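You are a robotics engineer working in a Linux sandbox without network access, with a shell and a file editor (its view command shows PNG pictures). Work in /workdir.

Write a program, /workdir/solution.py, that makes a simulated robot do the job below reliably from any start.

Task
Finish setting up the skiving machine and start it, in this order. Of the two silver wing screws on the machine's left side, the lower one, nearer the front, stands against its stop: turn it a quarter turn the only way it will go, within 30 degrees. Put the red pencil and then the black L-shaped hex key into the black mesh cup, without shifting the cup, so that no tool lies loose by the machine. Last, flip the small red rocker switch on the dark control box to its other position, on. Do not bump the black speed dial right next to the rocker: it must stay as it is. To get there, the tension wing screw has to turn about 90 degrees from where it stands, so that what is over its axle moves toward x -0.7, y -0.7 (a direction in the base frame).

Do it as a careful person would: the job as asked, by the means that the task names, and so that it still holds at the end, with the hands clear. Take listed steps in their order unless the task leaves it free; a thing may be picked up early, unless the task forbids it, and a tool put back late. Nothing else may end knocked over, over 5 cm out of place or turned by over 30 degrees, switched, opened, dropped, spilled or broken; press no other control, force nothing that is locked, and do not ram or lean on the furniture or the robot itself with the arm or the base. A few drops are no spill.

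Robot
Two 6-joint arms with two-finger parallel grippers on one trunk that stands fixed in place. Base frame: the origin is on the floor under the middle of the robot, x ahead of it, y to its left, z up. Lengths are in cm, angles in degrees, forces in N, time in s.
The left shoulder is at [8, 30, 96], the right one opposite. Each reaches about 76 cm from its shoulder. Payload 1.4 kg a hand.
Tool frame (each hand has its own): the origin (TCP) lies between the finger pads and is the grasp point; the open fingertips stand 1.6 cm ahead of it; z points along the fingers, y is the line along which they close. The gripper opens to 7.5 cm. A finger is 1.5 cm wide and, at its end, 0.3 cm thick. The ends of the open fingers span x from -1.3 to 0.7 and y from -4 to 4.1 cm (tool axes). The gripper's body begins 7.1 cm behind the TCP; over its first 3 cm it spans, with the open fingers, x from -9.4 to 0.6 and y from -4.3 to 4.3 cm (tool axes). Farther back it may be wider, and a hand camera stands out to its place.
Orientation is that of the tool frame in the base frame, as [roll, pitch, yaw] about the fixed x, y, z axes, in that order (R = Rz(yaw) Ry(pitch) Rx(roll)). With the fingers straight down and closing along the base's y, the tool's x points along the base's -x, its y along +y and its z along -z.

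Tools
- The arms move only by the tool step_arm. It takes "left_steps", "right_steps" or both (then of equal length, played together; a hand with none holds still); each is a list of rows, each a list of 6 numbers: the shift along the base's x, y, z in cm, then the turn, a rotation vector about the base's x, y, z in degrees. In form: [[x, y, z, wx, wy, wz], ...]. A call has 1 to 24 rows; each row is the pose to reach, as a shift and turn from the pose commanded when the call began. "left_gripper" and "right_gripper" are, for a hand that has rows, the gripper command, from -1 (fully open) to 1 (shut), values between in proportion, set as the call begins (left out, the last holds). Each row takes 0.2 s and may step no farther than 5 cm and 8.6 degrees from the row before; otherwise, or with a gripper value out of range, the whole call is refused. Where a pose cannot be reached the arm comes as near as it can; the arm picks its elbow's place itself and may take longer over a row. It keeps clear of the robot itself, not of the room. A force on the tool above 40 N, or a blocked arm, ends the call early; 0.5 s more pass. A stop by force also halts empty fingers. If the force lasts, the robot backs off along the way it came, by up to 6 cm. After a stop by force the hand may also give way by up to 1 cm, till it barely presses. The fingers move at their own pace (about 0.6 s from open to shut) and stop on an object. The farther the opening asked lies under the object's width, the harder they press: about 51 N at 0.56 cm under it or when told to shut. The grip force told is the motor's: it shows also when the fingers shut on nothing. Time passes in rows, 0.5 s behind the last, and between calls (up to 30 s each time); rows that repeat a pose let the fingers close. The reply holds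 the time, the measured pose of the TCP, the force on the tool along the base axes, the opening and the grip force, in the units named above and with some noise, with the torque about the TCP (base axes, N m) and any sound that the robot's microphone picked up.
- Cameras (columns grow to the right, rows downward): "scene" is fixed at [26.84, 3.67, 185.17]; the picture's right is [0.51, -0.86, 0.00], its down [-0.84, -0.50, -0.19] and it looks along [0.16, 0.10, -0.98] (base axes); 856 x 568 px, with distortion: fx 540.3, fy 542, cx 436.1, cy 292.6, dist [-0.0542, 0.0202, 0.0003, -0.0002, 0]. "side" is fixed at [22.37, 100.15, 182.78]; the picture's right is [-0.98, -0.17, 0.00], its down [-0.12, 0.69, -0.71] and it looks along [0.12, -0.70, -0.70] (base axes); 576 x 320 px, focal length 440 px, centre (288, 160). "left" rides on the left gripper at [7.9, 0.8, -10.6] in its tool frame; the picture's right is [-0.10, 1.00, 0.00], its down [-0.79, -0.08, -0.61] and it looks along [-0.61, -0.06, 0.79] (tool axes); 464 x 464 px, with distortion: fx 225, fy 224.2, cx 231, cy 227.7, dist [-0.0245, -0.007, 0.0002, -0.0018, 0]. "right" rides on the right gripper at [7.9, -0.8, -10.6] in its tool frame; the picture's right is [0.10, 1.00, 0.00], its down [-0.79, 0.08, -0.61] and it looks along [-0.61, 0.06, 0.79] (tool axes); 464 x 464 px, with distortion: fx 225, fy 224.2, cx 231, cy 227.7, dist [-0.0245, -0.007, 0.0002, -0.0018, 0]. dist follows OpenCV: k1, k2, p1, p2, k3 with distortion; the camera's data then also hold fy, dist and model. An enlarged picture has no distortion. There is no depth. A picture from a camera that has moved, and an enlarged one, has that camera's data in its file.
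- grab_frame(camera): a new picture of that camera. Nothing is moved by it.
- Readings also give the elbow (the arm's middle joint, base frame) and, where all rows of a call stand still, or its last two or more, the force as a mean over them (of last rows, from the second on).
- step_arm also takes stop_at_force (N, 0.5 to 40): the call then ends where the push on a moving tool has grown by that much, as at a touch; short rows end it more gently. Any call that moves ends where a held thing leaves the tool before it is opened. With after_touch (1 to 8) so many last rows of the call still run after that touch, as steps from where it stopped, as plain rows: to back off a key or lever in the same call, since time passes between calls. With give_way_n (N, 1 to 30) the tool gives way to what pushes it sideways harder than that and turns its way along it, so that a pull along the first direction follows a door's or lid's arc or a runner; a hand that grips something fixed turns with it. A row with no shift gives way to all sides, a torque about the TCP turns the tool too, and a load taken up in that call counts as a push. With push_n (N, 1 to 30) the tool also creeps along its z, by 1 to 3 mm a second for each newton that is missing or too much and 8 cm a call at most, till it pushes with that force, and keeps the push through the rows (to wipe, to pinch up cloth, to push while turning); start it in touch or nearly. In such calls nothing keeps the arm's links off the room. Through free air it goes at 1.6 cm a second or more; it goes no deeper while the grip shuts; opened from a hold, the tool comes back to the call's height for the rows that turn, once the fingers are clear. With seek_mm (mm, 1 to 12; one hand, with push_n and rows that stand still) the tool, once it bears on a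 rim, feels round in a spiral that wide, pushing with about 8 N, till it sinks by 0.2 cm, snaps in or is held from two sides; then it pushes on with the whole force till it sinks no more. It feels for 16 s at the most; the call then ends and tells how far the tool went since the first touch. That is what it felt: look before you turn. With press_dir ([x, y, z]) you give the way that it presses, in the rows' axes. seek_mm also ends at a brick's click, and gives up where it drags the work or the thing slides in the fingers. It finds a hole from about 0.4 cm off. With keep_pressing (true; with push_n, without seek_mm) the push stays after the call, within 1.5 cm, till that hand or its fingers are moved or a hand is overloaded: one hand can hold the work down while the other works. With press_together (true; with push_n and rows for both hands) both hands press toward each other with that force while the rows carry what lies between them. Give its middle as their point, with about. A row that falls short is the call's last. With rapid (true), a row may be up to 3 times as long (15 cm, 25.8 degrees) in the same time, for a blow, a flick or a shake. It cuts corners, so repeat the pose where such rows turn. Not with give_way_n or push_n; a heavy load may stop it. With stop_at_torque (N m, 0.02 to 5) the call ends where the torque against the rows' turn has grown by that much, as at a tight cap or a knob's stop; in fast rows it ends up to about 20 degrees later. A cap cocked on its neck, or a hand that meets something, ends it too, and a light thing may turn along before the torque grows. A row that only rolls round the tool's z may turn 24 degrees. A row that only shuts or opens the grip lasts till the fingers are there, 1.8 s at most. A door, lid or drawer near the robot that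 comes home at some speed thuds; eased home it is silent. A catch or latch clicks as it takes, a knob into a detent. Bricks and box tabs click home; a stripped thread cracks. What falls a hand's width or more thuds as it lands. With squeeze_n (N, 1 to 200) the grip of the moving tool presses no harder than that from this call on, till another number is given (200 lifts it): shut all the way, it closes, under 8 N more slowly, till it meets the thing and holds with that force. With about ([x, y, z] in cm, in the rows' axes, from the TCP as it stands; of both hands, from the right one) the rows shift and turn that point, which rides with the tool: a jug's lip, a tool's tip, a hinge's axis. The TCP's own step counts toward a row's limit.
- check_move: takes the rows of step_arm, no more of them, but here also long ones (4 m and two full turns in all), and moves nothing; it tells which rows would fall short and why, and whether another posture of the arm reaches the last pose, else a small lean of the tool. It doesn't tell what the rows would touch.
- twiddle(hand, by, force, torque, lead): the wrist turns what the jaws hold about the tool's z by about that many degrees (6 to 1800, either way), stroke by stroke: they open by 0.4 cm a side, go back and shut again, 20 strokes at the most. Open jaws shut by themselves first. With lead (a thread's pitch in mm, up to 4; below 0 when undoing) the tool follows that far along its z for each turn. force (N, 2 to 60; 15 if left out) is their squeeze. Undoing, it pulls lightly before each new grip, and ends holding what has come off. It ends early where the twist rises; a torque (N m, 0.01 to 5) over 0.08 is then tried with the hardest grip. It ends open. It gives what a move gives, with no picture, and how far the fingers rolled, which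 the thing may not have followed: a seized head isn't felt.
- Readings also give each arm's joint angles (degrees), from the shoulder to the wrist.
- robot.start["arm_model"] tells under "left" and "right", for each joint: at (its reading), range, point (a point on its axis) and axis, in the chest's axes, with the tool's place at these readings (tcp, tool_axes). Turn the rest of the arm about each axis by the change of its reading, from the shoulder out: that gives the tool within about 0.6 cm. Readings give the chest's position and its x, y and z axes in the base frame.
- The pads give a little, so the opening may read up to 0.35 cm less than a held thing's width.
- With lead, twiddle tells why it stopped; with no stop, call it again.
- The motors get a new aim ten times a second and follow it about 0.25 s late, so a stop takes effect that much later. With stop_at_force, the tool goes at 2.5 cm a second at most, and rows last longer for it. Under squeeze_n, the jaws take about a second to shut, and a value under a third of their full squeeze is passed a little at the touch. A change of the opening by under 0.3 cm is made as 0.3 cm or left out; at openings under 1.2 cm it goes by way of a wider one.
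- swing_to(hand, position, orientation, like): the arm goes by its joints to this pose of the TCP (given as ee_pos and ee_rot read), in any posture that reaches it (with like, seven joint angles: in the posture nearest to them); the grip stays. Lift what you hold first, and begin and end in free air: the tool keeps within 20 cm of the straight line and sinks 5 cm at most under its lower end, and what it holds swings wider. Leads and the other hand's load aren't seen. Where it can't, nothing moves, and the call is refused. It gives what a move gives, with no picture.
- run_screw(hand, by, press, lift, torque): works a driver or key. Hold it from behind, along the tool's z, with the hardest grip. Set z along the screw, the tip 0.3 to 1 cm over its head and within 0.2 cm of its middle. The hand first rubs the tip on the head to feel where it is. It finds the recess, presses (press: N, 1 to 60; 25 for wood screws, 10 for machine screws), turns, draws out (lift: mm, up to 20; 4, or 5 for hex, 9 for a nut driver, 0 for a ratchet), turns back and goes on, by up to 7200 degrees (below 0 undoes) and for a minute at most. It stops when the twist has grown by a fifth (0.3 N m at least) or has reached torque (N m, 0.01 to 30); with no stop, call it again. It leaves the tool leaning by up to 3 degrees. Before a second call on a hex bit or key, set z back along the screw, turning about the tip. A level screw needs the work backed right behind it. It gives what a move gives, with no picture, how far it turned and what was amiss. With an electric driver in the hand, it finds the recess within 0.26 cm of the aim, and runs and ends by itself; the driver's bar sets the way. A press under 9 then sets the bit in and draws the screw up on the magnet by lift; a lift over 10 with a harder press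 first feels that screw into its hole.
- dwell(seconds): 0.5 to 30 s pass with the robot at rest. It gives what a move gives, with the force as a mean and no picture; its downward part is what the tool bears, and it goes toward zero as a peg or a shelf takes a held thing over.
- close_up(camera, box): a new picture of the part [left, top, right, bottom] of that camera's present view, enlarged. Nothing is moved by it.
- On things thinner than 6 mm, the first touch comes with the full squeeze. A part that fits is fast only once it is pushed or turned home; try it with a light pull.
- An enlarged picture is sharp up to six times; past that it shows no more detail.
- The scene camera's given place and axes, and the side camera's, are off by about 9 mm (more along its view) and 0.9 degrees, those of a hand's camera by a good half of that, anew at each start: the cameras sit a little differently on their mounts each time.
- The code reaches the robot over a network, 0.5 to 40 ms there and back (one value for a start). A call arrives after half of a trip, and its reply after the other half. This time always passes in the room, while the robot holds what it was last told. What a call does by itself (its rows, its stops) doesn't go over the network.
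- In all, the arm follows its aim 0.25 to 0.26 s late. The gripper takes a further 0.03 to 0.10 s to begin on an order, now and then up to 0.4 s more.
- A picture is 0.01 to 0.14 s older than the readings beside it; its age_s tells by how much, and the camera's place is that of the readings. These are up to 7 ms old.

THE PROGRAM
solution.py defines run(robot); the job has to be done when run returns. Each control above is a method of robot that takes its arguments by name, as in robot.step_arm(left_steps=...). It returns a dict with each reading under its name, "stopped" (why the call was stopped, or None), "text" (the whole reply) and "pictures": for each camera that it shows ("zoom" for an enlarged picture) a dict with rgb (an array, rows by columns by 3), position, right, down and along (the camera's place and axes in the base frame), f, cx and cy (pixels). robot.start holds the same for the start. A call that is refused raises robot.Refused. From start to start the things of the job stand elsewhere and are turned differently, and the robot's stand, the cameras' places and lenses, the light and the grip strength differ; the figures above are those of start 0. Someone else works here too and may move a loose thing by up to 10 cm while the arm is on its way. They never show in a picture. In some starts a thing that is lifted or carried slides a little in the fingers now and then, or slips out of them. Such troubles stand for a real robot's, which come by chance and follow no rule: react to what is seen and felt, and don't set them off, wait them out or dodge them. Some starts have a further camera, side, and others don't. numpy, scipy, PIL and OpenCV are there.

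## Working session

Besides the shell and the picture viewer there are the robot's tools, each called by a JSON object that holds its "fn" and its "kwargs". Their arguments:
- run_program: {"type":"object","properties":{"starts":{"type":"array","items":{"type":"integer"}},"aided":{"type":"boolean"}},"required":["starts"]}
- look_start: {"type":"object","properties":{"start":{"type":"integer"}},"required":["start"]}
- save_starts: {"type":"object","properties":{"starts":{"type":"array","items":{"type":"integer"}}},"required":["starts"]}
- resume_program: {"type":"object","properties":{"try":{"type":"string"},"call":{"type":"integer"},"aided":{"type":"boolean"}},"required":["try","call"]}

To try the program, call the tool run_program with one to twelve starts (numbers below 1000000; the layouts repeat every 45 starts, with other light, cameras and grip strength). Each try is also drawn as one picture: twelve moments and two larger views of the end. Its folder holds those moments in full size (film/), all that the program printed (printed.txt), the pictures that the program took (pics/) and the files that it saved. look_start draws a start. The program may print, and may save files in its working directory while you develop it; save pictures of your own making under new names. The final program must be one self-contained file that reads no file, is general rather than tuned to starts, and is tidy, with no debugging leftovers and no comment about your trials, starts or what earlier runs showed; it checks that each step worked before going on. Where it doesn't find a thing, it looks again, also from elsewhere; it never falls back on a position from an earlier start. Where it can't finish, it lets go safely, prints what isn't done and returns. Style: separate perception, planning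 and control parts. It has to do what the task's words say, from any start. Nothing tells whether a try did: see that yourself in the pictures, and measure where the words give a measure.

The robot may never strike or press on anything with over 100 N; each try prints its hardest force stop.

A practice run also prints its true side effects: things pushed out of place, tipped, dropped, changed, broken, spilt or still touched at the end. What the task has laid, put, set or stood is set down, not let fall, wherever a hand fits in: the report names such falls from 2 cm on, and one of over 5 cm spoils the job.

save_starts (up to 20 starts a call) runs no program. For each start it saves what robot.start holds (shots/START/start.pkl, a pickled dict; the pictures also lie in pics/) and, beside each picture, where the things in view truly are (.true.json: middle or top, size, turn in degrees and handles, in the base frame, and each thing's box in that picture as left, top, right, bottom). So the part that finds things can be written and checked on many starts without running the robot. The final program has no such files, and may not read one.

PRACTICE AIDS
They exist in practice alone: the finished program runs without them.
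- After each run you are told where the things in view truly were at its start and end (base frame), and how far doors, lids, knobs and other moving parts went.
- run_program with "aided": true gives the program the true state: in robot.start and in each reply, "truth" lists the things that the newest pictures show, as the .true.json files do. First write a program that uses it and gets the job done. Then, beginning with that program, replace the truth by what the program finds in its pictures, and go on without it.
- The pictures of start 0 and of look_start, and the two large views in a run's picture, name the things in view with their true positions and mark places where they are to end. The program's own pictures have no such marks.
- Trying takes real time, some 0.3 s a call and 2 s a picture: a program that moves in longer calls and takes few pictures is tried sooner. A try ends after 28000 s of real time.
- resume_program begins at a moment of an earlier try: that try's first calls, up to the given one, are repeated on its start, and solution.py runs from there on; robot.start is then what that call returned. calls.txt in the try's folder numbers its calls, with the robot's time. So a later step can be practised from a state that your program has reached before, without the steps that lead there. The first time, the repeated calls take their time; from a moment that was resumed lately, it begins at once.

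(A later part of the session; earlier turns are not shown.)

```bash
cd /workdir && sed -n 810,1305p final.py
```

```text
    start, end = np.asarray(start, float), np.asarray(end, float)
    way = end - start
    dip = -np.degrees(np.arctan2(way[2], length(way[:2])))
    return Block(frame @ shift((start + end) / 2) @ attitude(heading(way), dip, 0), length(way) / 2 * Z, radius)


def tube(frame, inner, outer, height):
    return Block(frame @ shift(height / 2 * Z), np.array([outer - inner, 0, height]) / 2, ring=(inner + outer) / 2)


def clearance_of(centres, radii, blocks):
    """The least gap between each set of balls and the blocks."""
    least = np.full(centres.shape[:-2], np.inf)
    for pose, half, rounding, ring in blocks:
        local = transform(inverse(pose), centres)
        if ring:
            local[..., 0], local[..., 1] = length(local[..., :2]) - ring, 0
        beyond = np.maximum(np.abs(local) - half, 0)
        distances = np.sqrt(np.einsum("...i,...i", beyond, beyond))
        least = np.minimum(least, (distances - radii).min(axis=-1) - rounding)
    return least


BASE = np.eye(4)
CROSSBAR = box(BASE, -12, 16.5, -48, 48, 60, 85.5)
SURROUNDINGS = [box(BASE, -100, 150, -150, 150, 60, BENCH), CROSSBAR, box(BASE, -9, 5, -5, 5, 60, 200),
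                rod(BASE, (6, 30, 85), (6, 30, 97), 6), rod(BASE, (6, -30, 85), (6, -30, 97), 6)]
ANYWHERE_IN_CUP = tube(BASE, 0, 7, 16)  # takes in the pencil, whichever way it leans


def arm_blocks(kinematics, joints):
    corners = [origin(link) for link in kinematics.links(joints)]
    return [rod(BASE, start, end, radius) for start, end, radius in zip(corners, corners[1:], (6, 9, 11))]


def machine_blocks(machine):
    """The machine, and the space around it that the hands keep out of."""
    body = [(-12.7, 24, -46, -4.7, -5.3, 5.2), (-9, 24, -46, -4.7, 0, 7.7), (-14.3, -4, -18, -4.1, 3.7, 6),
            (-17.5, -12, -32, -7, -5.3, 2.2), (-8.8, -6, -4.7, -1.7, 3.9, 6), (-0.5, 0.8, -4.7, -1.8, -0.9, 6.7),
            (4.5, 7.5, -4.7, -1.5, 1.7, 5.7), (-16, 3, -5, 0, -5.3, -4.3), (-7.5, 12, -24, -10, 4, 25),
            (-14, -3, -11, -6.5, 18, 23)]
    rods = [((-8.3, -2.5, 4.8), (-14.3, -2.7, 0), 0.8), ((-14.8, -2.7, -0.3), (-15.2, -2.7, -0.5), 1.4),
            ((-12.5, -2.7, -3.2), (-14.8, -2.7, -3.2), 1.3)]
    around = [(1.5, 10, 10, 52, -5.3, -2.6), (10, 22, 10, 36, -5.3, 9), (6, 22, 38, 54, -5.3, 23),
              (-20, 22, 54, 90, -5.3, 27), (22, 60, -100, 100, -5.3, 120), (-32, 22, -100, -60, -5.3, 14)]
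    return [box(machine, *sides) for sides in body + around] + [rod(machine, *ends) for ends in rods]


def control_box_blocks(pose):
    """The box, and its dial with room to spare."""
    (x0, y0, _), (x1, y1, top) = BOX_CORNERS.min(axis=0), BOX_CORNERS.max(axis=0)
    return [box(pose, x0, x1, y0, y1, 0, top), tube(pose @ shift(DIAL * (1, 1, 0)), 0, 3.0, DIAL[2] + 1.5)]


def tool_blocks(tool, pose):
    return [rod(pose, *ends, tool.radius) for ends in tool.axes]


def tool_balls(tool, pose):
    """Balls (x, y, z, radius) along a tool, in the frame that its pose is given in."""
    ends = transform(pose, tool.axes)
    centres = np.vstack([np.linspace(a, b, int(length(b - a) / 0.7) + 2) for a, b in ends])
    return np.column_stack([centres, np.full(len(centres), tool.radius)])


class Space:
    """Where one arm, with its hand and what that holds, is clear of a set of blocks."""

    def __init__(self, kinematics, hand_balls, blocks):
        self.kinematics, self.hand_balls, self.blocks = kinematics, hand_balls, blocks

    def crossbar_room(self, joints):
        """The gap to the crossbar by what the motors read, which is what the robot keeps off it by."""
        return clearance_of(*self.kinematics.balls(joints - self.kinematics.offsets, self.hand_balls), [CROSSBAR])

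    def clearance(self, joints):
        room = clearance_of(*self.kinematics.balls(joints, self.hand_balls), self.blocks)
        return np.minimum(room, self.crossbar_room(joints))

    def rate(self, poses):
        """The joint angles, the joint slack and the clearance of each of a stack of tool poses."""
        joints = self.kinematics.joints(poses)
        slack = self.kinematics.slack(joints)
        clearance = np.full(slack.shape, -np.inf)
        clearance[slack > 0] = self.clearance(joints[slack > 0])
        return joints, slack, clearance

    def route(self, start, goal, margin):
        """Joint waypoints from start to goal; near its ends the way may be as tight as they are."""
        ends = np.array([start, goal])
        room_at_ends = self.clearance(ends) - 0.2

        def is_free(joints):
            eased = room_at_ends + 0.08 * np.maximum(np.abs(joints[:, None] - ends).max(axis=-1) - 3, 0)
            return self.clearance(joints) >= np.minimum(margin, eased.min(axis=1))

        def connects(a, b):
            return is_free(np.linspace(a, b, int(np.abs(a - b).max() / 2) + 2)).all()

        if connects(start, goal):
            return [goal]
        stops = start + RANDOM.random((900, 1)) * (goal - start)
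        stops += RANDOM.normal(size=(900, 6)) * RANDOM.uniform(5, 40, (900, 1))
        stops = stops[self.kinematics.slack(stops) > 10]
        stops = stops[is_free(stops)]
        from_start, to_goal = [], []
        for stop in stops[np.argsort(length(stops - start) + length(stops - goal))][:250]:
            first, second = connects(start, stop), connects(stop, goal)
            if first and second:
                return [stop, goal]
            from_start += [stop] * bool(first)
            to_goal += [stop] * bool(second)
        for a, b in itertools.product(from_start[:15], to_goal[:15]):
            if connects(a, b):
                return [a, b, goal]
        return None


def sight_room(cameras, target):
    """How far the robot's crossbar stays out of the lines of sight from cameras to target."""
    return clearance_of(np.linspace(cameras, target, 30, axis=-2), 0, [CROSSBAR])


def plan_view(space, now, target, azimuth, dip, distance, margin, leeway=25):
    """Joint angles from which the hand camera sees target, from near the wished direction."""
    count = 4000
    off = RANDOM.normal(size=(count, 3)) * RANDOM.random((count, 1))
    dips = dip + leeway * off[:, 1]
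    sight = (turn(Z, azimuth) @ turn(Y, 90 + dips) @ turn(X, leeway * off[:, 0])
             @ turn(Z, RANDOM.uniform(-180, 180, count)))
    camera = target - sight[:, :3, 2] * distance * np.exp(0.2 * off[:, 2:])
    poses = shift(camera) @ sight @ turn(Y, 15) @ shift(-space.kinematics.camera)
    joints, slack, clearance = space.rate(poses)
    cost = (length(off) + length(joints - now) / 500 + np.maximum(16 - slack, 0) / 30
            + np.maximum(3 - sight_room(camera, target), 0) / 2)
    cost[(slack < 9) | (clearance < margin)] = np.inf
    return joints[np.argmin(cost)] if np.isfinite(cost.min()) else None


class Stroke(namedtuple("Stroke", "azimuth low high")):
    """The way that the fingers point at the screw, and the tilts between which they can turn it."""

    @property
    def middle(self):
        return (self.low + self.high) / 2


def pinch_pose(machine, azimuth, tilt, back=0.0):
    """The fingertips astride the screw's collar, turned by tilt about its axle; back draws them off."""
    return (machine @ shift(COLLAR) @ turn(Y, tilt) @ attitude(azimuth, 0, -90)
            @ shift((-0.1, 0, -1.1 - back)))


def plan_stroke(space, machine):
    """The widest turn about the screw's axle that the hand can make, or None.

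    The hand goes close to the machine, and the arm is stretched out, only as far as need be.
    """
    tilts = np.arange(5, 66)
    for margin, bend, least in ((1.1, 11, 30), (0.75, 11, 12), (0.5, 9, 9), (0.3, 8, 7), (0.3, 5, 7), (0.25, 1, 4)):
        strokes = []
        for azimuth in range(-42, -21):
            _, slack, clearance = space.rate(pinch_pose(machine, azimuth, tilts))
            usable = np.concatenate([[0], (slack > bend) & (clearance > margin), [0]])
            bounds = np.flatnonzero(np.diff(usable)).reshape(-1, 2)
            strokes += [Stroke(azimuth, tilts[first], tilts[last - 1]) for first, last in bounds]
        widest = max(strokes, key=lambda stroke: stroke.high - stroke.low, default=None)
        if widest and widest.high - widest.low >= least:
            return widest
    return None


def share_out(angle, stroke):
    """The first and last tilts of equal strokes that together turn the screw's top by angle toward the front."""
    count = int(np.ceil(abs(angle) / (stroke.high - stroke.low)))
    tilts = (stroke.high, stroke.high - abs(angle) / count)
    return [tilts if angle > 0 else tilts[::-1]] * count


FINGERTIP, PADS = np.array([0.0, 0.0, 1.5]), np.array([0.0, 0.0, 1.1])

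# A grip is a hold (x, y, facing) and three angles of the hand: its tilt toward the camera's side,
# its skew to the tool, which the closing fingers take out, and its lean about the tool.
Insertion = namedtuple("Insertion", "pose rise cost")


def grips_for(holds, tilts, skews=(0, -14, 14, -28, 28), leans=(0, -10, 10)):
    index, *angles = combinations(np.arange(len(holds)), tilts, skews, leans)
    return np.column_stack([np.array(holds, float)[index], *angles])


def grasp_poses(tool, lying, grips, skewed=True):
    """The hand's poses with the fingertips on the bench, astride a lying tool."""
    x, y, facing, tilt, skew, lean = np.moveaxis(grips, -1, 0)
    spot = origin(lying @ shift(np.stack([x, y, 0 * x], axis=-1))) - tool.radius * Z
    level = shift(spot) @ turn(Z, heading(lying[..., :3, 0]) + facing + skew * skewed)
    return level @ turn(X, lean) @ turn(Y, -tilt) @ turn(X, 180) @ shift(-FINGERTIP)


def held_pose(tool, lying, grip):
    """Where a tool lies in the hand once the fingers have closed on it."""
    return inverse(grasp_poses(tool, lying, grip, skewed=False)) @ lying


def slid(held, distance):
    """A tool's pose in the hand if it has been gripped farther along its shaft."""
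    return held @ shift(np.multiply.outer(distance, X))


def sagged(held, angle):
    """A tool's pose in the hand once its weight has turned it between the pads."""
    return shift(PADS) @ turn(Y, -angle) @ shift(-PADS) @ held


def grasp_costs(space, tool, lying, grips):
    """How awkward it is to come down on a lying tool with each of the grips; infinite where it cannot be done."""
    poses = grasp_poses(tool, lying, grips)
    joints, slack, clearance = space.rate(np.array([shift(height * Z) @ poses for height in (1.4, 3.2, 6, 10)]))
    costs = (np.maximum(1 - slack.min(axis=0) / 15, 0) ** 2 + np.maximum(2.5 - clearance[1:].min(axis=0), 0) ** 2
             + np.maximum(2.2 - space.crossbar_room(joints[0]), 0) ** 2
             + (grips[..., 4] / 25) ** 2 + (grips[..., 5] / 9) ** 2)
    return np.where((slack.min(axis=0) > 2) & (clearance.min(axis=0) > 0.6), costs, np.inf)


def plan_insertion(space, cup, contents, load, wished_lean):
    """The pose from which a held tool is let go in the cup, having come straight down by rise; or None.

    The load is the tool's balls in the hand's frame. The wished lean is a level
    vector, as long as the tool's top should lean that way in degrees.
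    """
    far_end = load[np.argmax(length(load[:, :3] - FINGERTIP)), :3] - FINGERTIP
    tilt = np.degrees(np.arctan2(far_end[2], far_end[0]))
    outward = heading(origin(cup) - space.kinematics.base)
    means, spreads = np.array([outward, *wished_lean[:2], 0, 0, 0.9]), np.array([45, 12, 12, 1.2, 1.2, 0.6])

    def rate(values):
        azimuth, lean, aside, gap = values[:, 0], values[:, 1:3] @ (Y, -X), values[:, 3:5], values[:, 5]
        poses = turn(lean) @ attitude(azimuth, tilt, 0)
        centres = transform(poses, load[:, :3])
        lowest = centres[..., 2].min(axis=1)
        within = (centres[..., 2:] < lowest[:, None, None] + CUP_HEIGHT).astype(float)
        middle = (centres * within).sum(axis=1) / within.sum(axis=1)
        poses[:, :3, 3] = origin(cup) + np.column_stack([aside - middle[:, :2], CUP_FLOOR + load[0, 3] + gap - lowest])
        rise = CUP_HEIGHT + 2.0 - gap
        way = shift(np.multiply.outer(np.outer((0, 0.15, 0.4, 1, 1.35), rise), Z)) @ poses
        _, slack, hand_room = space.rate(way)
        lowered = shift(np.outer(np.arange(8), Z))[:, None] @ poses
        wall_room, contents_room = (clearance_of(transform(lowered, load[:, :3]), load[:, 3], blocks).min(axis=0)
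                                    for blocks in ([tube(cup, CUP_BORE, CUP_RADIUS, CUP_HEIGHT)], contents))
        slack, hand_room = slack.min(axis=0), hand_room.min(axis=0)
        cost = (np.maximum(1.8 - wall_room, 0) ** 2 + np.maximum(1.8 - hand_room, 0) ** 2
                + np.maximum(1.6 - contents_room, 0) ** 2 + np.maximum(1 - slack / 15, 0) ** 2
                + 0.4 * (gap - 0.5) ** 2 + (length(values[:, 1:3] - wished_lean[:2]) / 20) ** 2)
        outside = length(aside) > CUP_BORE - 1
        cost[(slack < 2) | (np.minimum(wall_room, hand_room) < 0.4) | (gap < 0.3) | (gap > 3) | outside] = np.inf
        return poses, rise, cost

    values = means + spreads * RANDOM.normal(size=(600, 6))
    for scale in (0.5, 0.3, 0.2, 0.1):
        leaders = values[np.argsort(rate(values)[2])[:15]]
        values = np.vstack([leaders, np.repeat(leaders, 10, axis=0) + scale * spreads * RANDOM.normal(size=(150, 6))])
    poses, rises, costs = rate(values)
    best = np.argmin(costs)
    return Insertion(poses[best], rises[best], costs[best]) if np.isfinite(costs[best]) else None


Handling = namedtuple("Handling", "hand grip lay cost")
Mishap = namedtuple("Mishap", "hand grip lying")


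def plan_handling(spaces, tool, lying, insertion_cost, places, mishaps):
    """How to get a lying tool into the cup; the cost is infinite if there is no way.

    Gives the hand, its grip and, where it is better to turn the tool round on the
    bench first, the one of the places to lay it at. insertion_cost(hand, held)
    rates the way into the cup. A hold is shunned if it is among the mishaps more
    than once with the tool lying as it does now.
    """
    def picking_costs(hand, grips):
        repeats = sum((grips[:, :3] == mishap.grip[:3]).all(axis=1) for mishap in mishaps
                      if mishap.hand is hand and pose_distance(mishap.lying, lying) < 4)
        return grasp_costs(spaces[hand], tool, lying, grips) + 1.5 * np.maximum(repeats - 1, 0)

    options, handy = [], []
    for hand, tilt in itertools.product(spaces, (30, 20, 10, 0, -10)):
        grips = grips_for(tool.cup_holds, [tilt])
        into_cup = insertion_cost(hand, held_pose(tool, lying, grips[0]))
        costs = picking_costs(hand, grips) + into_cup + ((tilt - 20) / 40) ** 2
        options.append(Handling(hand, grips[np.argmin(costs)], None, costs.min()))
        handy.append((into_cup, hand, grips[0]))
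    direct = min(options, key=lambda option: option.cost)
    handy = sorted(handy, key=lambda entry: entry[0])[:4]
    detour = 2.0
    if direct.cost < handy[0][0] + detour or not len(places):
        return direct
    afterwards = np.min([grasp_costs(spaces[hand], tool, places, grip) + cost for cost, hand, grip in handy], axis=0)
    afterwards = np.minimum(afterwards, 10 + handy[0][0]) + detour + length(origin(places) - origin(lying)) / 30
    grips = grips_for(tool.other_holds, (0, 20, -10, 10, -20, -30))
    for hand, space in spaces.items():
        costs = picking_costs(hand, grips) + (grips[:, 3] / 40) ** 2
        for index in np.argsort(costs)[:6]:
            totals = costs[index] + afterwards + grasp_costs(space, tool, places, grips[index] * (1, 1, 1, 1, 0, 1))
            options.append(Handling(hand, grips[index], places[np.argmin(totals)], totals.min()))
    return min(options, key=lambda option: option.cost)


def free_places(machine, tool, lying, blocks):
    """Poses for a tool on the open front part of the bench, well away from the blocks."""
    spots = transform(machine, RANDOM.uniform((-48, -50, 0), (-33, 0, 0), (300, 3)))
    spots[:, 2] = lying[2, 3]
    places = shift(spots) @ turn(Z, RANDOM.uniform(0, 360, 300)) @ shift(-origin(lying)) @ lying
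    balls = tool_balls(tool, np.eye(4))
    return places[clearance_of(transform(places, balls[:, :3]), balls[:, 3], blocks) > 4]


Press = namedtuple("Press", "pose cost")
TIP_CORNERS = np.array([(x, y, z) for x, z in ((0.55, 1.6), (-0.7, 1.35)) for y in (-0.25, 0.25)])


def plan_press(space, face):
    """The pose in which the shut fingers, having come straight down, touch a face at its origin; or None."""
    outward = heading(origin(face) - space.kinematics.base)
    azimuth, dip, roll = RANDOM.uniform((outward - 80, 15, -180), (outward + 80, 90, 180), (6000, 3)).T
    poses = attitude(azimuth, dip, roll)
    corners = transform(poses, TIP_CORNERS)
    weights = np.exp(-corners @ face[:3, 2:3] / 0.05)
    poses[:, :3, 3] = origin(face) - (corners * weights).sum(axis=1) / weights.sum(axis=1)
    _, slack, clearance = space.rate(np.array([shift(height * Z) @ poses for height in (0, 3, 7)]))
    pressed_slack = space.kinematics.slack(space.kinematics.joints(shift(-4 * Z) @ poses))
    slack = np.minimum(slack.min(axis=0), pressed_slack)
    costs = (np.maximum(1 - slack / 15, 0) ** 2 * 3 + np.maximum(1.0 - clearance[0], 0) * 3
             + np.maximum(3.5 - clearance[1:].min(axis=0), 0) ** 2 / 4 + ((75 - dip) / 45) ** 2)
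    costs[(slack < 1.5) | (clearance.min(axis=0) < 0.3)] = np.inf
    best = np.argmin(costs)
    return Press(poses[best], costs[best]) if np.isfinite(costs[best]) else None


# =============================================================================
# Control
# =============================================================================

class Arm:
    """Moves one arm and works its gripper and camera. All poses are true ones, as far as calibrated."""

    FULL_OPENING = 7.5

    def __init__(self, robot, hand, readings):
        self.robot, self.hand, self.readings = robot, hand, readings
        self.kinematics = Kinematics(hand)
        self.command = self.motor_pose
        self.lens = Picture.of(robot.grab_frame(camera=hand)["pictures"][hand])
        self.lens.pose = self.mount = inverse(self.motor_pose) @ self.lens.pose
        self.load = np.empty((0, 4))  # balls along what the hand holds
        self.clicks = 0
        self.is_anchored = False

    def reading(self, name):
        return np.array(self.readings[f"{self.hand}_{name}"], float)

    @property
    def motor_pose(self):
        pose = shift(self.reading("ee_pos"))
        pose[:3, :3] = Rotation.from_euler("xyz", self.reading("ee_rot"), degrees=True).as_matrix()
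        return pose

    @property
    def joints(self):
        return self.kinematics.joints(self.motor_pose) + self.kinematics.offsets

    @property
    def pose(self):
        return self.kinematics.tool(self.joints)

    @property
    def aim(self):
        """The commanded pose, which the tool trails."""
        return self.kinematics.offset(self.command, self.kinematics.offsets)

    @property
    def camera(self):
        return self.pose @ self.mount

    @property
    def opening(self):
        return float(self.reading("grip_width"))

    def send(self, way, rows, **options):
        """Commands, in one call, those rows of a way of motor poses. Raises a Setback if that is cut short."""
        poses = way[rows]
        steps = np.hstack([origin(poses) - origin(self.command), rotation_vector(poses @ inverse(self.command))])
        try:
            reply = self.robot.step_arm(**{f"{self.hand}_steps": steps.tolist()}, **options)
        except self.robot.Refused as refusal:
            raise Setback(refusal) from refusal
        self.readings.update(reply)
        self.command = poses[-1]
        lines = reply["text"].splitlines()
        self.clicks += any(line.startswith("heard") and "click" in line for line in lines)
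        stop = reply["stopped"] or next((line for line in lines if "out of reach" in line), None)
        if stop:
            on_way = "row's line" in stop or "out of reach" in stop
            self.command = way[np.argmin(pose_distance(way, self.motor_pose))] if on_way else self.motor_pose
            self.is_anchored = False
            raise Setback(stop)

    def play(self, joints, step, opening=None, rest=1, **options):
        """Commands a densely sampled way, in rows at most step apart.

        Each call starts and ends gently, since the soft joints overshoot a sudden halt.
        """
        if opening is not None:
            options[f"{self.hand}_gripper"] = float(np.clip(1 - 2 * opening / self.FULL_OPENING, -1, 1))
        way = self.kinematics.tool(joints - self.kinematics.offsets)
        steps = np.maximum(pose_distance(way[:-1], way[1:]), np.abs(np.diff(joints, axis=0)).max(axis=1) / 2)
        travelled = np.concatenate([[0], np.cumsum(steps)])
        legs = int(travelled[-1] / (12 * step)) + 1
        count = int(np.pi / 2 * travelled[-1] / legs / step) + 1
        eased = (1 - np.cos(np.pi * np.minimum(np.arange(1, count + rest + 1) / count, 1))) / 2
        for leg in range(legs):
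            self.send(way, np.searchsorted(travelled, (leg + eased) / legs * travelled[-1] - 1e-9), **options)

    def anchor(self):
        """At first and after a stop the robot's command is only roughly known. This sets it anew, in free air."""
        if not self.is_anchored:
            angles = Rotation.from_matrix(self.command[:3, :3]).as_euler("xyz", degrees=True)
            like = np.insert(self.kinematics.joints(self.command), 2, 0)
            with suppress(self.robot.Refused):
                self.readings.update(self.robot.swing_to(hand=self.hand, position=origin(self.command).tolist(),
                                                         orientation=angles.tolist(), like=like.tolist()))
                self.is_anchored = True

    def follow(self, poses, step=1.5, **options):
        """Moves the aim through poses, on straight lines."""
        fractions = np.linspace(0, 1, 150)
        way = np.concatenate([between(a, b, fractions) for a, b in zip([self.aim, *poses], poses)])
        self.play(self.kinematics.joints(way), step, **options)

    def swing(self, goal, step=4.0, **options):
        """Moves the aim on a straight line in joint space."""
        self.play(np.linspace(self.kinematics.joints(self.aim), goal, 1500), step, **options)

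    def move_by(self, offset, **options):
        self.follow([shift(offset) @ self.aim], **options)

    def grip(self, opening, press=0.0, **options):
        """Works the fingers, while the aim sinks by press."""
        self.move_by(-press * Z, opening=opening, rest=5, **options)

    def settle(self, goal, tolerance=0.25, tries=4, level=False):
        """Leads the soft joints until the tool really stands at goal; if level, at whatever height it is."""
        for _ in range(tries):
            wanted = shift(level * (self.pose[2, 3] - goal[2, 3]) * Z) @ goal
            error = length(origin(self.pose) - origin(wanted))
            if error < tolerance:
                break
            if error > 5:
                raise Setback(f"the {self.hand} hand is held up")
            self.swing(self.kinematics.joints(self.aim) + self.kinematics.joints(wanted) - self.joints, step=1.0)

    def press(self, force):
        """Presses the fingertips down with a force and lets up again. Returns whether a click was heard."""
        clicks, lead = self.clicks, self.kinematics.lead(self.joints, FINGERTIP, -Z)
        forces = force * np.sin(np.linspace(0, np.pi, 25)) ** 2
        self.send(self.kinematics.offset(self.command, np.outer(forces, lead)), slice(1, None))
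        return self.clicks > clicks

    def look(self, target=None, radius=None, hide_fingers=True):
        """A picture from the hand camera: all of its view, or what lies within radius of target."""
        size = self.lens.size
        corners = [0, 0, size, size]
        if target is not None:
            centre, depth = self.lens.project(transform(self.lens.pose @ inverse(self.camera), target))
            half = np.clip(radius * self.lens.focal / max(depth, 1), size / 14, size / 2)
            centre = np.clip(centre, half, size - half)
            corners = [int(round(value)) for value in (*(centre - half), *(centre + half))]
        picture = Picture.of(self.robot.close_up(camera=self.hand, box=corners)["pictures"]["zoom"])
        picture.pose = self.camera
        if hide_fingers:
            hide_gripper(picture, self.pose, self.opening)
        return picture

    def look_at_load(self):
        """A picture from the hand camera, placed in the hand's frame."""
        picture = self.look()
        picture.pose = self.mount
        return picture


# =============================================================================
# The job
# =============================================================================

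# How a thing is searched for and confirmed, the height of its middle, a radius that takes it in,
# and the part of the bench (in the machine's frame) where the search for it begins.
Thing = namedtuple("Thing", "name search confirm height radius first_spot")
CUP = Thing("cup", search_cup, confirm_cup, 6, 10, (-42, -35))
```

```bash
cd /workdir && sed -n 1305,1620p final.py
```

```text
CUP = Thing("cup", search_cup, confirm_cup, 6, 10, (-42, -35))
CONTROL_BOX = Thing("control box", search_box, confirm_box, 3, 12, (-25, -50))

# The grip on a tool and where the tool lay; how far along its shaft the fingers missed that grip (None
# until seen), and by what angle it has sagged between them.
Hold = namedtuple("Hold", "grip lying slide sag")


def lying(tool):
    radius = np.abs(tool.gaps).max() + 3
    return Thing(tool.name, partial(search_tool, tool), partial(confirm_tool, tool), 0, radius, (-50, -10))


class Job:
    """The steps of the job, and what has been seen so far."""

    PARKED = np.array([-20.0, -10, 68, 78, 90, 0])
    LOOKOUTS = [np.array([yaw, *bends, 90, 0.0]) for bends in ((-10, 72, 80), (12, 46, 78)) for yaw in (-22, 25, -45, 2, 50)]
    # Views of the machine: target, azimuth (both in its frame), dip, distance and radius.
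    LEFT_VIEWS = (((-4, -14, 5), -25, 35, 45, 28), ((-4, -4, 2), -45, 30, 30, 17))
    RIGHT_VIEWS = (((-6, -20, 5), 25, 35, 65, 28), ((-8, -20, 3), 10, 45, 35, 24), ((-8, -20, 5), 45, 25, 45, 26))

    def __init__(self, robot):
        readings = dict(robot.start)
        self.left, self.right = self.arms = [Arm(robot, hand, readings) for hand in ("left", "right")]
        self.calibration = None
        self.seen = {}  # the last known poses of things, by name
        self.in_cup = []  # blocks for what stands in the cup, in its frame
        self.looked_into = None  # where the cup stood when the pencil was made out in it
        self.hold = None  # how the tool in hand was taken

    # --- Getting about ---

    @property
    def machine(self):
        return self.calibration.machine

    @property
    def cup(self):
        return self.seen[CUP.name]

    @property
    def control_box(self):
        return self.seen[CONTROL_BOX.name]

    def cup_contents(self):
        return [block._replace(pose=self.cup @ block.pose) for block in self.in_cup]

    def standing_things(self):
        return [tube(self.cup, CUP_BORE, CUP_RADIUS, CUP_HEIGHT), *self.cup_contents(),
                *control_box_blocks(self.control_box)]

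    def nearest_arm(self, point):
        return min(self.arms, key=lambda arm: length(point - arm.kinematics.base))

    def space(self, arm, blocks=None, opening=None, loaded=True, machine=None):
        """The room that an arm has; without blocks given, it keeps above all that may stand on the bench."""
        other = self.right if arm is self.left else self.left
        machine = self.machine if machine is None else machine
        fixed = SURROUNDINGS + arm_blocks(other.kinematics, self.PARKED) + machine_blocks(machine)
        if blocks is None:
            blocks = [box(machine, -100, -20, -100, 5, -AXLE_HEIGHT, 4.7), *self.cup_contents()]
        balls = arm.kinematics.hand_balls(arm.opening if opening is None else opening)
        return Space(arm.kinematics, np.vstack([balls, arm.load]) if loaded else balls, fixed + blocks)

    def travel(self, arm, joints):
        """Takes an arm to joint angles on a free way, with the other arm parked."""
        for each, goal in [(other, self.PARKED) for other in self.arms if other is not arm] + [(arm, joints)]:
            if each is arm or np.abs(each.joints - goal).max() > 10:
                each.anchor()
                route = self.space(each).route(each.joints, goal, 2.5)
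                if route is None:
                    raise Setback(f"the {each.hand} arm has no free way")
                for waypoint in route:
                    each.swing(waypoint)

    def face(self, arm, target, azimuth, dip, distance, margin=3):
        """Points an arm's camera at target. Returns whether that could be done."""
        joints = plan_view(self.space(arm), arm.joints, target, azimuth, dip, distance, margin)
        if joints is not None:
            with suppress(Setback):
                self.travel(arm, joints)
                return True
        return False

    def back_off(self, arm, offset):
        """Moves a hand straight by offset, as far as it reaches and keeps clear of the robot and the machine."""
        poses = shift(np.outer(np.linspace(0, 1, 20), offset)) @ arm.aim
        _, slack, clearance = self.space(arm, [], loaded=False).rate(poses)
        free = np.cumprod((slack[1:] > min(1, slack[0])) & (clearance[1:] > min(1, clearance[0] - 0.1))).sum()
        if free:
            with suppress(Setback):
                arm.follow([poses[free]])

    def rise(self, arm, height=13):
        """Lifts a hand until it aims the fingertips, and what they hold, at a height over the bench."""
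        points = transform(inverse(self.machine) @ arm.aim, np.vstack([FINGERTIP, arm.load[:, :3]]))
        missing = height - AXLE_HEIGHT - points[:, 2].min()
        if missing > 0.3:
            self.back_off(arm, missing * Z)

    def stand_clear(self):
        for arm in self.arms:
            with suppress(Failure):
                if self.calibration:
                    self.rise(arm)
                    self.travel(arm, self.PARKED)
                else:
                    arm.swing(self.PARKED)

    # --- Finding the machine, and calibrating the arms on it ---

    def get_ready(self):
        for arm in self.arms:
            arm.move_by(7 * Z, step=3, opening=arm.FULL_OPENING)
            arm.swing(self.PARKED)
        self.find_machine()
        self.calibrate(self.left, self.LEFT_VIEWS)

    def find_machine(self):
        arm = self.left
        for joints in self.LOOKOUTS:
            arm.swing(joints)
            fit = search_machine([arm.look(), arm.look(transform(arm.pose, (-3, 0, 50)), 35)])
            if fit:
                level = shift([*origin(fit.pose)[:2], BENCH + AXLE_HEIGHT]) @ turn(Z, heading(fit.pose[:3, 0]))
                self.calibration = Calibration(self.arms, level)
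                self.calibration.add(arm, fit)
                return
        raise Failure("the machine is nowhere to be seen")

    def sight_fingers(self, arm):
        picture = arm.look(transform(arm.pose, -1.5 * Z), 7.5, hide_fingers=False)
        fit = refind([(picture, finger_edges(arm.opening))], arm.pose, (0.45, 0.3))
        if fit.share > 0.5:
            self.calibration.add(arm, fit, of_fingers=True)

    def sight_machine(self, arm, target, radius, doubt):
        """The machine's pose as the arm's camera sees it from where it is, or None."""
        views = [(picture, MACHINE_EDGES) for picture in (arm.look(target, radius), arm.look())]
        handle = transform(self.machine, HANDLE)
        if length(handle - origin(arm.camera)).min() < 12:
            for picture, _ in views:
                picture.hide(handle)
        for scale in (1, 2):
            fit = refind(views, self.machine, scale * np.array(doubt))
            if is_sound(fit, 100, 0.47):
                self.calibration.add(arm, fit)
                return fit.pose
        return None

    def calibrate(self, arm, views):
        """Sights the machine from each of the views; where that fails, from beside them."""
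        sightings = 0
        for aside, (target, azimuth, dip, distance, radius) in itertools.product((0, -15, 15), views):
            target = transform(self.machine, target)
            if self.face(arm, target, heading(self.machine[:3, 0]) + azimuth + aside, dip, distance, margin=5):
                self.sight_fingers(arm)
                sightings += self.sight_machine(arm, target, radius, (1.0, 2.5)) is not None
            if sightings == len(views):
                return
        raise Failure(f"the {arm.hand} hand's camera does not make out the machine")

    # --- The wing screw ---

    SCREW_OPENING = 4.6

    def look_at_wings(self):
        """The angle of the screw's wings, seen along its axle."""
        arm = self.left
        for azimuth, dip in ((-85, 15), (-75, 10), (-95, 25), (-70, 25), (-85, 5)):
            if self.face(arm, origin(self.machine), heading(self.machine[:3, 0]) + azimuth, dip, 18):
                machine = self.sight_machine(arm, origin(self.machine), 8, (0.6, 1.2))
                angle = None if machine is None else read_wings(arm.look(origin(machine), 2.2), machine)
                if angle is not None:
                    return angle
        raise Failure("the wings of the screw are not made out")

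    def plan_stroke(self, machine):
        stroke = plan_stroke(self.space(self.left, opening=self.SCREW_OPENING, machine=machine), machine)
        if stroke is None:
            raise Setback("the left hand has no room at the screw")
        return stroke

    def ratchet(self, angle):
        """Turns the screw by its collar, in as many equal strokes as the arm's reach calls for."""
        def pinch(tilt, back=0.0):
            return pinch_pose(machine, stroke.azimuth, tilt, back)

        def arc(start, end, step):
            arm.follow(list(pinch(np.linspace(start, end, 8)[1:])), step=step)
            return end

        arm, machine = self.left, self.machine
        stroke = self.plan_stroke(machine)
        arm.grip(self.SCREW_OPENING)
        self.travel(arm, arm.kinematics.joints(pinch(stroke.middle, 4)))
        try:
            for back, doubt in ((1.5, (0.4, 0.8)), (0, (0.3, 0.6))):
                machine = self.sight_machine(arm, transform(machine, (-2, -2, 1)), 8, doubt)
                if machine is None:
                    raise Setback("the machine is not made out from close by")
                stroke = self.plan_stroke(machine)
                arm.follow([pinch(stroke.middle, back)], step=1)
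            tilt = stroke.middle
            for start, end in share_out(angle, stroke):
                arc(tilt, start, 1.8)
                arm.grip(0, squeeze_n=15)
                arm.grip(0)
                if abs(arm.opening - COLLAR_WIDTH) > 0.4:
                    raise Setback("the fingers are not on the collar")
                tilt = arc(start, end, 1.2)
                arm.grip(self.SCREW_OPENING)
        finally:
            with suppress(Setback):
                arm.grip(self.SCREW_OPENING)
            self.back_off(arm, -5 * arm.pose[:3, 2])
            arm.grip(arm.FULL_OPENING)

    def turn_screw(self):
        """Turns the screw a quarter turn off its stop, going by what its wings show."""
        at_stop, missing = self.look_at_wings(), 90
        for _ in range(6):
            with suppress(Setback):
                self.ratchet(missing)
            missing = wrapped(at_stop + 75 - self.look_at_wings(), 180) + 15
            if abs(missing) <= 12:
                return
        if abs(missing) > 24:
            raise Failure(f"the wing screw stands {abs(missing):.0f} degrees off a quarter turn")

    # --- Finding the loose things ---

    SEARCH_SPOTS = ((-50, -10), (-25, -10), (-42, -35), (-25, -50), (-45, 20), (-45, -60))

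    def survey(self):
        self.calibrate(self.right, self.RIGHT_VIEWS)
        self.locate(CONTROL_BOX)
        self.locate(CUP)

    def spot(self, arm, thing, expected=None):
        """Looks for a thing from where the arm is: where it is expected, else in all of the view."""
        def look(*where):
            picture = arm.look(*where)
            if thing.name == KEY.name:
                picture.hide(transform(self.cup, CUP_WALL * (1.2, 1.2, 1.15) - Z))
                picture.hide(transform(self.control_box, BOX_WITH_CABLES))
            return picture

        for is_search in (False, True):
            pose = thing.search(look(), self.machine) if is_search else expected
            if pose is not None:
                pose = thing.confirm(look(origin(pose) + thing.height * Z, thing.radius), pose)
            if pose is not None:
                self.seen[thing.name] = pose
                return pose
        return None

    def inspect(self, thing, arm=None, sides=(0, 50, -50), dip=62):
        """Looks from close by at where a thing was last seen, and follows it if it has moved. Gives the arm, or None."""
        sides = list(sides)
        for _ in range(6):
            expected = self.seen[thing.name]
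            target = origin(expected) + thing.height * Z
            looker = arm or self.nearest_arm(target)
            if self.face(looker, target, heading(target - looker.kinematics.base) + sides[0], dip, 24):
                pose = self.spot(looker, thing, expected)
                if pose is not None and length(origin(pose) - origin(expected)) < 2.5:
                    return looker
                if pose is not None:
                    continue
            sides.pop(0)
            if not sides:
                break
        return None

    def search(self, thing):
        """Looks for a thing, if need be all over the bench and from several sides. Gives the arm that sees it, or None."""
        arm = thing.name in self.seen and self.inspect(thing)
        spots = sorted(self.SEARCH_SPOTS, key=lambda spot: length(np.subtract(spot, thing.first_spot)))
        for aside, (x, y) in itertools.product((0, 50, -50), spots):
            if arm:
                break
            target = transform(self.machine, (x, y, -AXLE_HEIGHT))
            looker = self.nearest_arm(target)
            if self.face(looker, target, heading(target - looker.kinematics.base) + aside, 62, 36):
                arm = self.spot(looker, thing) is not None and self.inspect(thing)
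        return arm or None

    def locate(self, thing):
        arm = self.search(thing)
        if arm is None:
            raise Failure(f"the {thing.name} is nowhere to be seen")
        return arm

    def look_into_cup(self, tool, arm=None):
        """Whether a tool is in the cup. It is looked into from two sides at least, which tells how the pencil leans."""
        views, leaning, is_seen = [], None, False
        for side, dip in ((-35, 62), (35, 62), (0, 90), (95, 70), (-95, 70), (180, 75), (0, 62)):
            looker = self.inspect(CUP, arm, [side], dip)
            if looker:
                views.append((looker.look(origin(self.cup) + 8 * Z, 11), self.cup))
                leaning = find_leaning_pencil(views)
                is_seen = leaning is not None if tool is PENCIL else is_seen or shows_key_in(*views[-1])
            if is_seen and len(views) > 1:
                break
        if leaning is not None:
            self.in_cup, self.looked_into = tool_blocks(PENCIL, leaning), self.cup
        else:
            self.in_cup, self.looked_into = [ANYWHERE_IN_CUP], None
        return is_seen

    # --- Putting the tools away ---

    PICKING_OPENING, RELEASE_OPENING, HOVER = 3.2, 2.4, 11
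```

```bash
cd /workdir && sed -n 1620,1920p final.py
```

```text
    def plan_insertion(self, arm, tool, load):
        """The pencil is to lean across the arms' way and away from the rocker, which leaves room for what follows."""
        ways = np.array([origin(self.cup) - each.kinematics.base for each in self.arms])
        across = unit(np.cross(Z, (1 / length(ways) ** 3) @ ways))
        away = np.sign(across @ (origin(self.cup) - origin(self.control_box)))
        bench = box(self.cup, -40, 40, -40, 40, -5, 0)
        space = self.space(arm, [bench, *self.standing_things()], self.RELEASE_OPENING, loaded=False)
        return plan_insertion(space, self.cup, self.cup_contents(), load, 15 * away * across * (tool is PENCIL))

    def plan_handling(self, tool, mishaps):
        def insertion_cost(arm, held):
            insertion = self.plan_insertion(arm, tool, tool_balls(tool, held))
            return insertion.cost if insertion else np.inf

        pose, blocks = self.seen[tool.name], self.standing_things()
        spaces = {arm: self.space(arm, blocks, self.PICKING_OPENING) for arm in self.arms}
        return plan_handling(spaces, tool, pose, insertion_cost, free_places(self.machine, tool, pose, blocks), mishaps)

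    def come_down(self, arm, pose):
        """Lowers the fingertips onto the bench at pose."""
        arm.follow([shift(2.5 * Z) @ pose])
        arm.settle(pose, level=True)
        for force in (6, 8, 11, 14):
            with suppress(Setback):
                arm.move_by((pose[2, 3] - 2.0 - arm.pose[2, 3]) * Z, step=0.7, stop_at_force=force)
            if arm.pose[2, 3] < pose[2, 3] + 1.2:
                return
        if arm.pose[2, 3] > pose[2, 3] + 2.2:
            raise Setback("the fingers do not get down to the bench")

    def pick_up(self, arm, tool, grip):
        """Takes a tool off the bench, looking at it twice on the way down."""
        def over(height):
            return shift(height * Z) @ grasp_poses(tool, self.seen[tool.name], grip)

        def look_again(leeway):
            expected = self.seen[tool.name]
            pose = self.spot(arm, lying(tool), expected)
            if pose is None or pose_distance(pose, expected) > 4 or length(origin(pose) - origin(expected)) > leeway:
                if sight_room(origin(arm.camera), origin(expected)) > 1:
                    raise Setback(f"the {tool.name} is not where it was")
                pose = self.seen[tool.name] = expected
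            space = self.space(arm, self.standing_things(), self.PICKING_OPENING)
            if grasp_costs(space, tool, pose, grip[None]) == np.inf:
                raise Setback(f"the {arm.hand} hand has no room at the {tool.name}")

        self.travel(arm, arm.kinematics.joints(over(self.HOVER)))
        look_again(4)
        arm.follow([over(4.5)], opening=self.PICKING_OPENING)
        look_again(1.5)
        self.come_down(arm, over(0))
        with suppress(Setback):
            arm.grip(0, press=0.7, squeeze_n=40)
        self.hold = Hold(grip, self.seen[tool.name], None, 0)
        arm.load = tool_balls(tool, held_pose(tool, self.hold.lying, grip))
        for _ in range(2):
            self.measure_load(arm, tool, [arm.look_at_load()])
            self.rise(arm)

    def holds(self, arm, tool):
        return len(arm.load) and 0.6 * tool.radius < arm.opening < 2 * tool.radius + 0.3

    def check_hold(self, arm, tool):
        if not self.holds(arm, tool):
            raise Setback(f"the {tool.name} is not between the fingers")

    def measure_load(self, arm, tool, pictures):
        """Sets an arm's load by pictures of the held tool. Gives the distance by which that has changed.

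        The first sight of the tool's end tells where it has been gripped, later ones how far it has sagged.
        """
        self.check_hold(arm, tool)
        planned, slide = held_pose(tool, self.hold.lying, self.hold.grip), self.hold.slide
        if slide is None:
            slide = measure_held(tool, pictures, partial(slid, planned), np.arange(-2, 2, 0.05), 0.58)
        held = slid(planned, slide or 0)
        sag = measure_held(tool, pictures, partial(sagged, held), np.arange(-15, 55, 0.5), 0.68)
        self.hold = self.hold._replace(slide=slide, sag=self.hold.sag if sag is None else max(sag, 0))
        before, arm.load = arm.load, tool_balls(tool, sagged(held, self.hold.sag))
        return np.abs(arm.load - before).max()

    def let_go(self, arm, back=0.0):
        """Opens the fingers a little, and draws them back and up."""
        arm.grip(self.RELEASE_OPENING)
        arm.load = np.empty((0, 4))
        if back:
            self.back_off(arm, back * unit(Z - arm.pose[:3, 2]))
        self.rise(arm, 17)
        arm.grip(arm.FULL_OPENING)

    def lay_down(self, arm, tool, place):
        pose = place @ inverse(held_pose(tool, self.hold.lying, self.hold.grip))
        self.travel(arm, arm.kinematics.joints(shift(self.HOVER * Z) @ pose))
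        self.check_hold(arm, tool)
        self.come_down(arm, pose)
        self.seen[tool.name] = place
        self.let_go(arm)

    def lay_back(self, arm, tool):
        """Lays a held tool where it was taken from, or else at a free place near that."""
        blocks, grip, taken_at = self.standing_things(), self.hold.grip, self.hold.lying
        places = np.vstack([taken_at[None], free_places(self.machine, tool, taken_at, blocks)])
        space = self.space(arm, blocks, self.RELEASE_OPENING, loaded=False)
        costs = grasp_costs(space, tool, places, grip * (1, 1, 1, 1, 0, 1)) + pose_distance(places, taken_at) / 30
        balls = tool_balls(tool, taken_at)
        costs[0] += 10 * (clearance_of(balls[:, :3], balls[:, 3], blocks) < 1)
        self.lay_down(arm, tool, places[np.argmin(costs)])

    def come_over_cup(self, arm, tool):
        """Brings a held tool over the cup's mouth, allowing for how it hangs by then. Gives the way in."""
        for _ in range(3):
            insertion = self.plan_insertion(arm, tool, arm.load)
            if insertion is None:
                raise Setback(f"the {arm.hand} hand has no way into the cup")
            pictures = []
            for height in insertion.rise + np.array([4, 2, 0]):
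                self.travel(arm, arm.kinematics.joints(shift(height * Z) @ insertion.pose))
                pictures.append(arm.look_at_load())
            if self.measure_load(arm, tool, pictures) < 0.7:
                return insertion
        raise Setback(f"the {tool.name} does not stay put in the fingers")

    def lower_into_cup(self, arm, tool, is_checked):
        """Brings a held tool down to the cup's floor. Returns False if the cup is missed on the way."""
        insertion = self.come_over_cup(arm, tool)
        for height in (insertion.rise, 7.5, 4, 0):
            goal = shift(height * Z) @ insertion.pose
            if height < insertion.rise:
                arm.move_by((goal[2, 3] - arm.pose[2, 3]) * Z, step=1)
            arm.settle(goal, tolerance=0.3, tries=3, level=height > 0)
            self.check_hold(arm, tool)
            if is_checked and misses_cup(arm.look(), self.cup):
                return False
        return True

    def insert(self, arm, tool):
        """Lets a held tool go inside the cup. If the cup is missed, it is looked at from above again."""
        doubted = None
        for _ in range(4):
            if not self.inspect(CUP, arm):
                raise Setback("the cup is not where it was")
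            moved = np.inf if doubted is None else pose_distance(doubted, self.cup)
            if 1.2 < moved < 4:
                raise Setback(f"the {tool.name} may have pushed the cup")
            if self.in_cup and (self.looked_into is None or pose_distance(self.looked_into, self.cup) > 2):
                self.look_into_cup(PENCIL, arm)
            self.check_hold(arm, tool)
            if self.lower_into_cup(arm, tool, is_checked=moved > 1.2):
                self.let_go(arm, back=4)
                self.in_cup = [ANYWHERE_IN_CUP]
                return
            doubted = self.cup
            self.rise(arm)
        raise Setback("the cup does not stay in its place")

    def recover(self, arm, tool):
        """Gets a hand clear after a setback; what it still holds is laid back on the bench. Returns whether it was."""
        for _ in range(3):
            self.rise(arm)
            if not self.holds(arm, tool):
                self.let_go(arm)
                return False
            with suppress(Setback):
                self.lay_back(arm, tool)
                return True
        raise Failure(f"the {tool.name} cannot be laid down again")

    def put_away(self, tool):
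        """Gets a tool into the cup, turning it round on the bench first where that is handier."""
        went_in, mishaps = False, []
        for _ in range(16):
            if not self.search(lying(tool)):
                if went_in:
                    return
                raise Failure(f"the {tool.name} is nowhere to be seen")
            self.locate(CUP)
            if tool is PENCIL:
                self.in_cup = []
            else:
                self.look_into_cup(PENCIL)
            arm, grip, place, cost = self.plan_handling(tool, mishaps)
            if cost == np.inf:
                raise Failure(f"neither hand can take the {tool.name} to the cup")
            attempt, self.hold, is_lifted = Mishap(arm, grip, self.seen[tool.name]), None, False
            try:
                self.pick_up(arm, tool, grip)
                went_in = False
                if place is not None:
                    self.lay_down(arm, tool, place)
                    continue
                is_lifted = True
                self.insert(arm, tool)
                went_in = True
            except Setback:
                mishaps += [attempt] * (1 if self.hold else 2)  # a slip comes by chance; failing to get there does not
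                is_over_cup = length((origin(arm.pose) - origin(self.cup))[:2]) < CUP_RADIUS + 1
                if self.recover(arm, tool) or not is_lifted:
                    continue
                went_in = is_over_cup
            if self.look_into_cup(tool):
                return
        raise Failure(f"the {tool.name} does not get into the cup")

    # --- The rocker ---

    PRESS_LEVERS = (1.3, 1.5, 1.1, 1.4)  # how far from the pivot it is pressed, attempt by attempt
    PRESS_FORCES = (3, 5, 7, 9, 12, 16)

    def plan_press(self, arm, lever):
        cup = tube(self.cup, 0, CUP_RADIUS + 1.5, CUP_HEIGHT + 1.5)
        face = self.control_box @ shift(rocked((lever, 0, 0.6), OFF)) @ turn(Y, ON)
        return plan_press(self.space(arm, [cup, *self.standing_things()], 0), face)

    def press_rocker(self, lever):
        """Presses on the rocker's ON half with shut fingers. Returns whether it clicked."""
        presses = {arm: self.plan_press(arm, lever) for arm in self.arms}
        arm = min(presses, key=lambda arm: presses[arm].cost if presses[arm] else np.inf)
        press = self.inspect(CONTROL_BOX, arm) and self.plan_press(arm, lever)
        if not press:
            raise Setback("neither hand can get at the rocker")
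        on_box = inverse(self.control_box) @ press.pose
        arm.grip(0, squeeze_n=20)
        try:
            self.travel(arm, arm.kinematics.joints(shift(7 * Z) @ press.pose))
            for height in (3.5, 1.5):
                self.spot(arm, CONTROL_BOX, self.control_box)
                goal = self.control_box @ on_box
                if pose_distance(goal, press.pose) > 3:
                    raise Setback("the control box is not where it was")
                arm.follow([shift(height * Z) @ goal], step=1)
                arm.settle(goal, tolerance=0.2, level=True)
            arm.move_by((goal[2, 3] - 0.5 - arm.pose[2, 3]) * Z, step=0.4)
            return any(arm.press(force) for force in self.PRESS_FORCES)
        finally:
            self.rise(arm)
            arm.grip(arm.FULL_OPENING)

    def look_at_rocker(self):
        """ON or OFF as seen from the side, or None."""
        pivot = transform(self.control_box, ROCKER_PIVOT)
        arm = self.nearest_arm(pivot)
        azimuths = heading(self.control_box[:3, 0]) + np.array([70, -70, 110, -110])
        for azimuth in azimuths[np.argsort(np.abs(wrapped(azimuths - heading(pivot - arm.kinematics.base))))]:
            if self.face(arm, pivot, azimuth, 45, 24) and self.spot(arm, CONTROL_BOX, self.control_box) is not None:
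                state = read_rocker(arm.look(transform(self.control_box, ROCKER_PIVOT), 6), self.control_box)
                if state is not None:
                    return state
        return None

    def switch_on(self):
        if self.looked_into is None and self.search(lying(PENCIL)):
            self.put_away(PENCIL)
        for lever in self.PRESS_LEVERS:
            has_clicked = False
            with suppress(Setback):
                has_clicked = self.press_rocker(lever)
            state = self.look_at_rocker()
            if state == ON or state is None and has_clicked:
                return
        raise Failure("the rocker does not go over")


def run(robot):
    job = Job(robot)
    steps = [("turning the wing screw", [job.get_ready, job.turn_screw]),
             ("putting the pencil into the cup", [job.survey, partial(job.put_away, PENCIL)]),
             ("putting the hex key into the cup", [partial(job.put_away, KEY)]),
             ("switching the machine on", [job.switch_on])]
    try:
        while steps:
            for action in steps[0][1]:
                action()
            steps.pop(0)
        print("All done.")
    except (Failure, robot.Refused) as trouble:
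        print(f"Stopped: {trouble}. Not done: {', '.join(name for name, _ in steps)}.")
    job.stand_clear()
```

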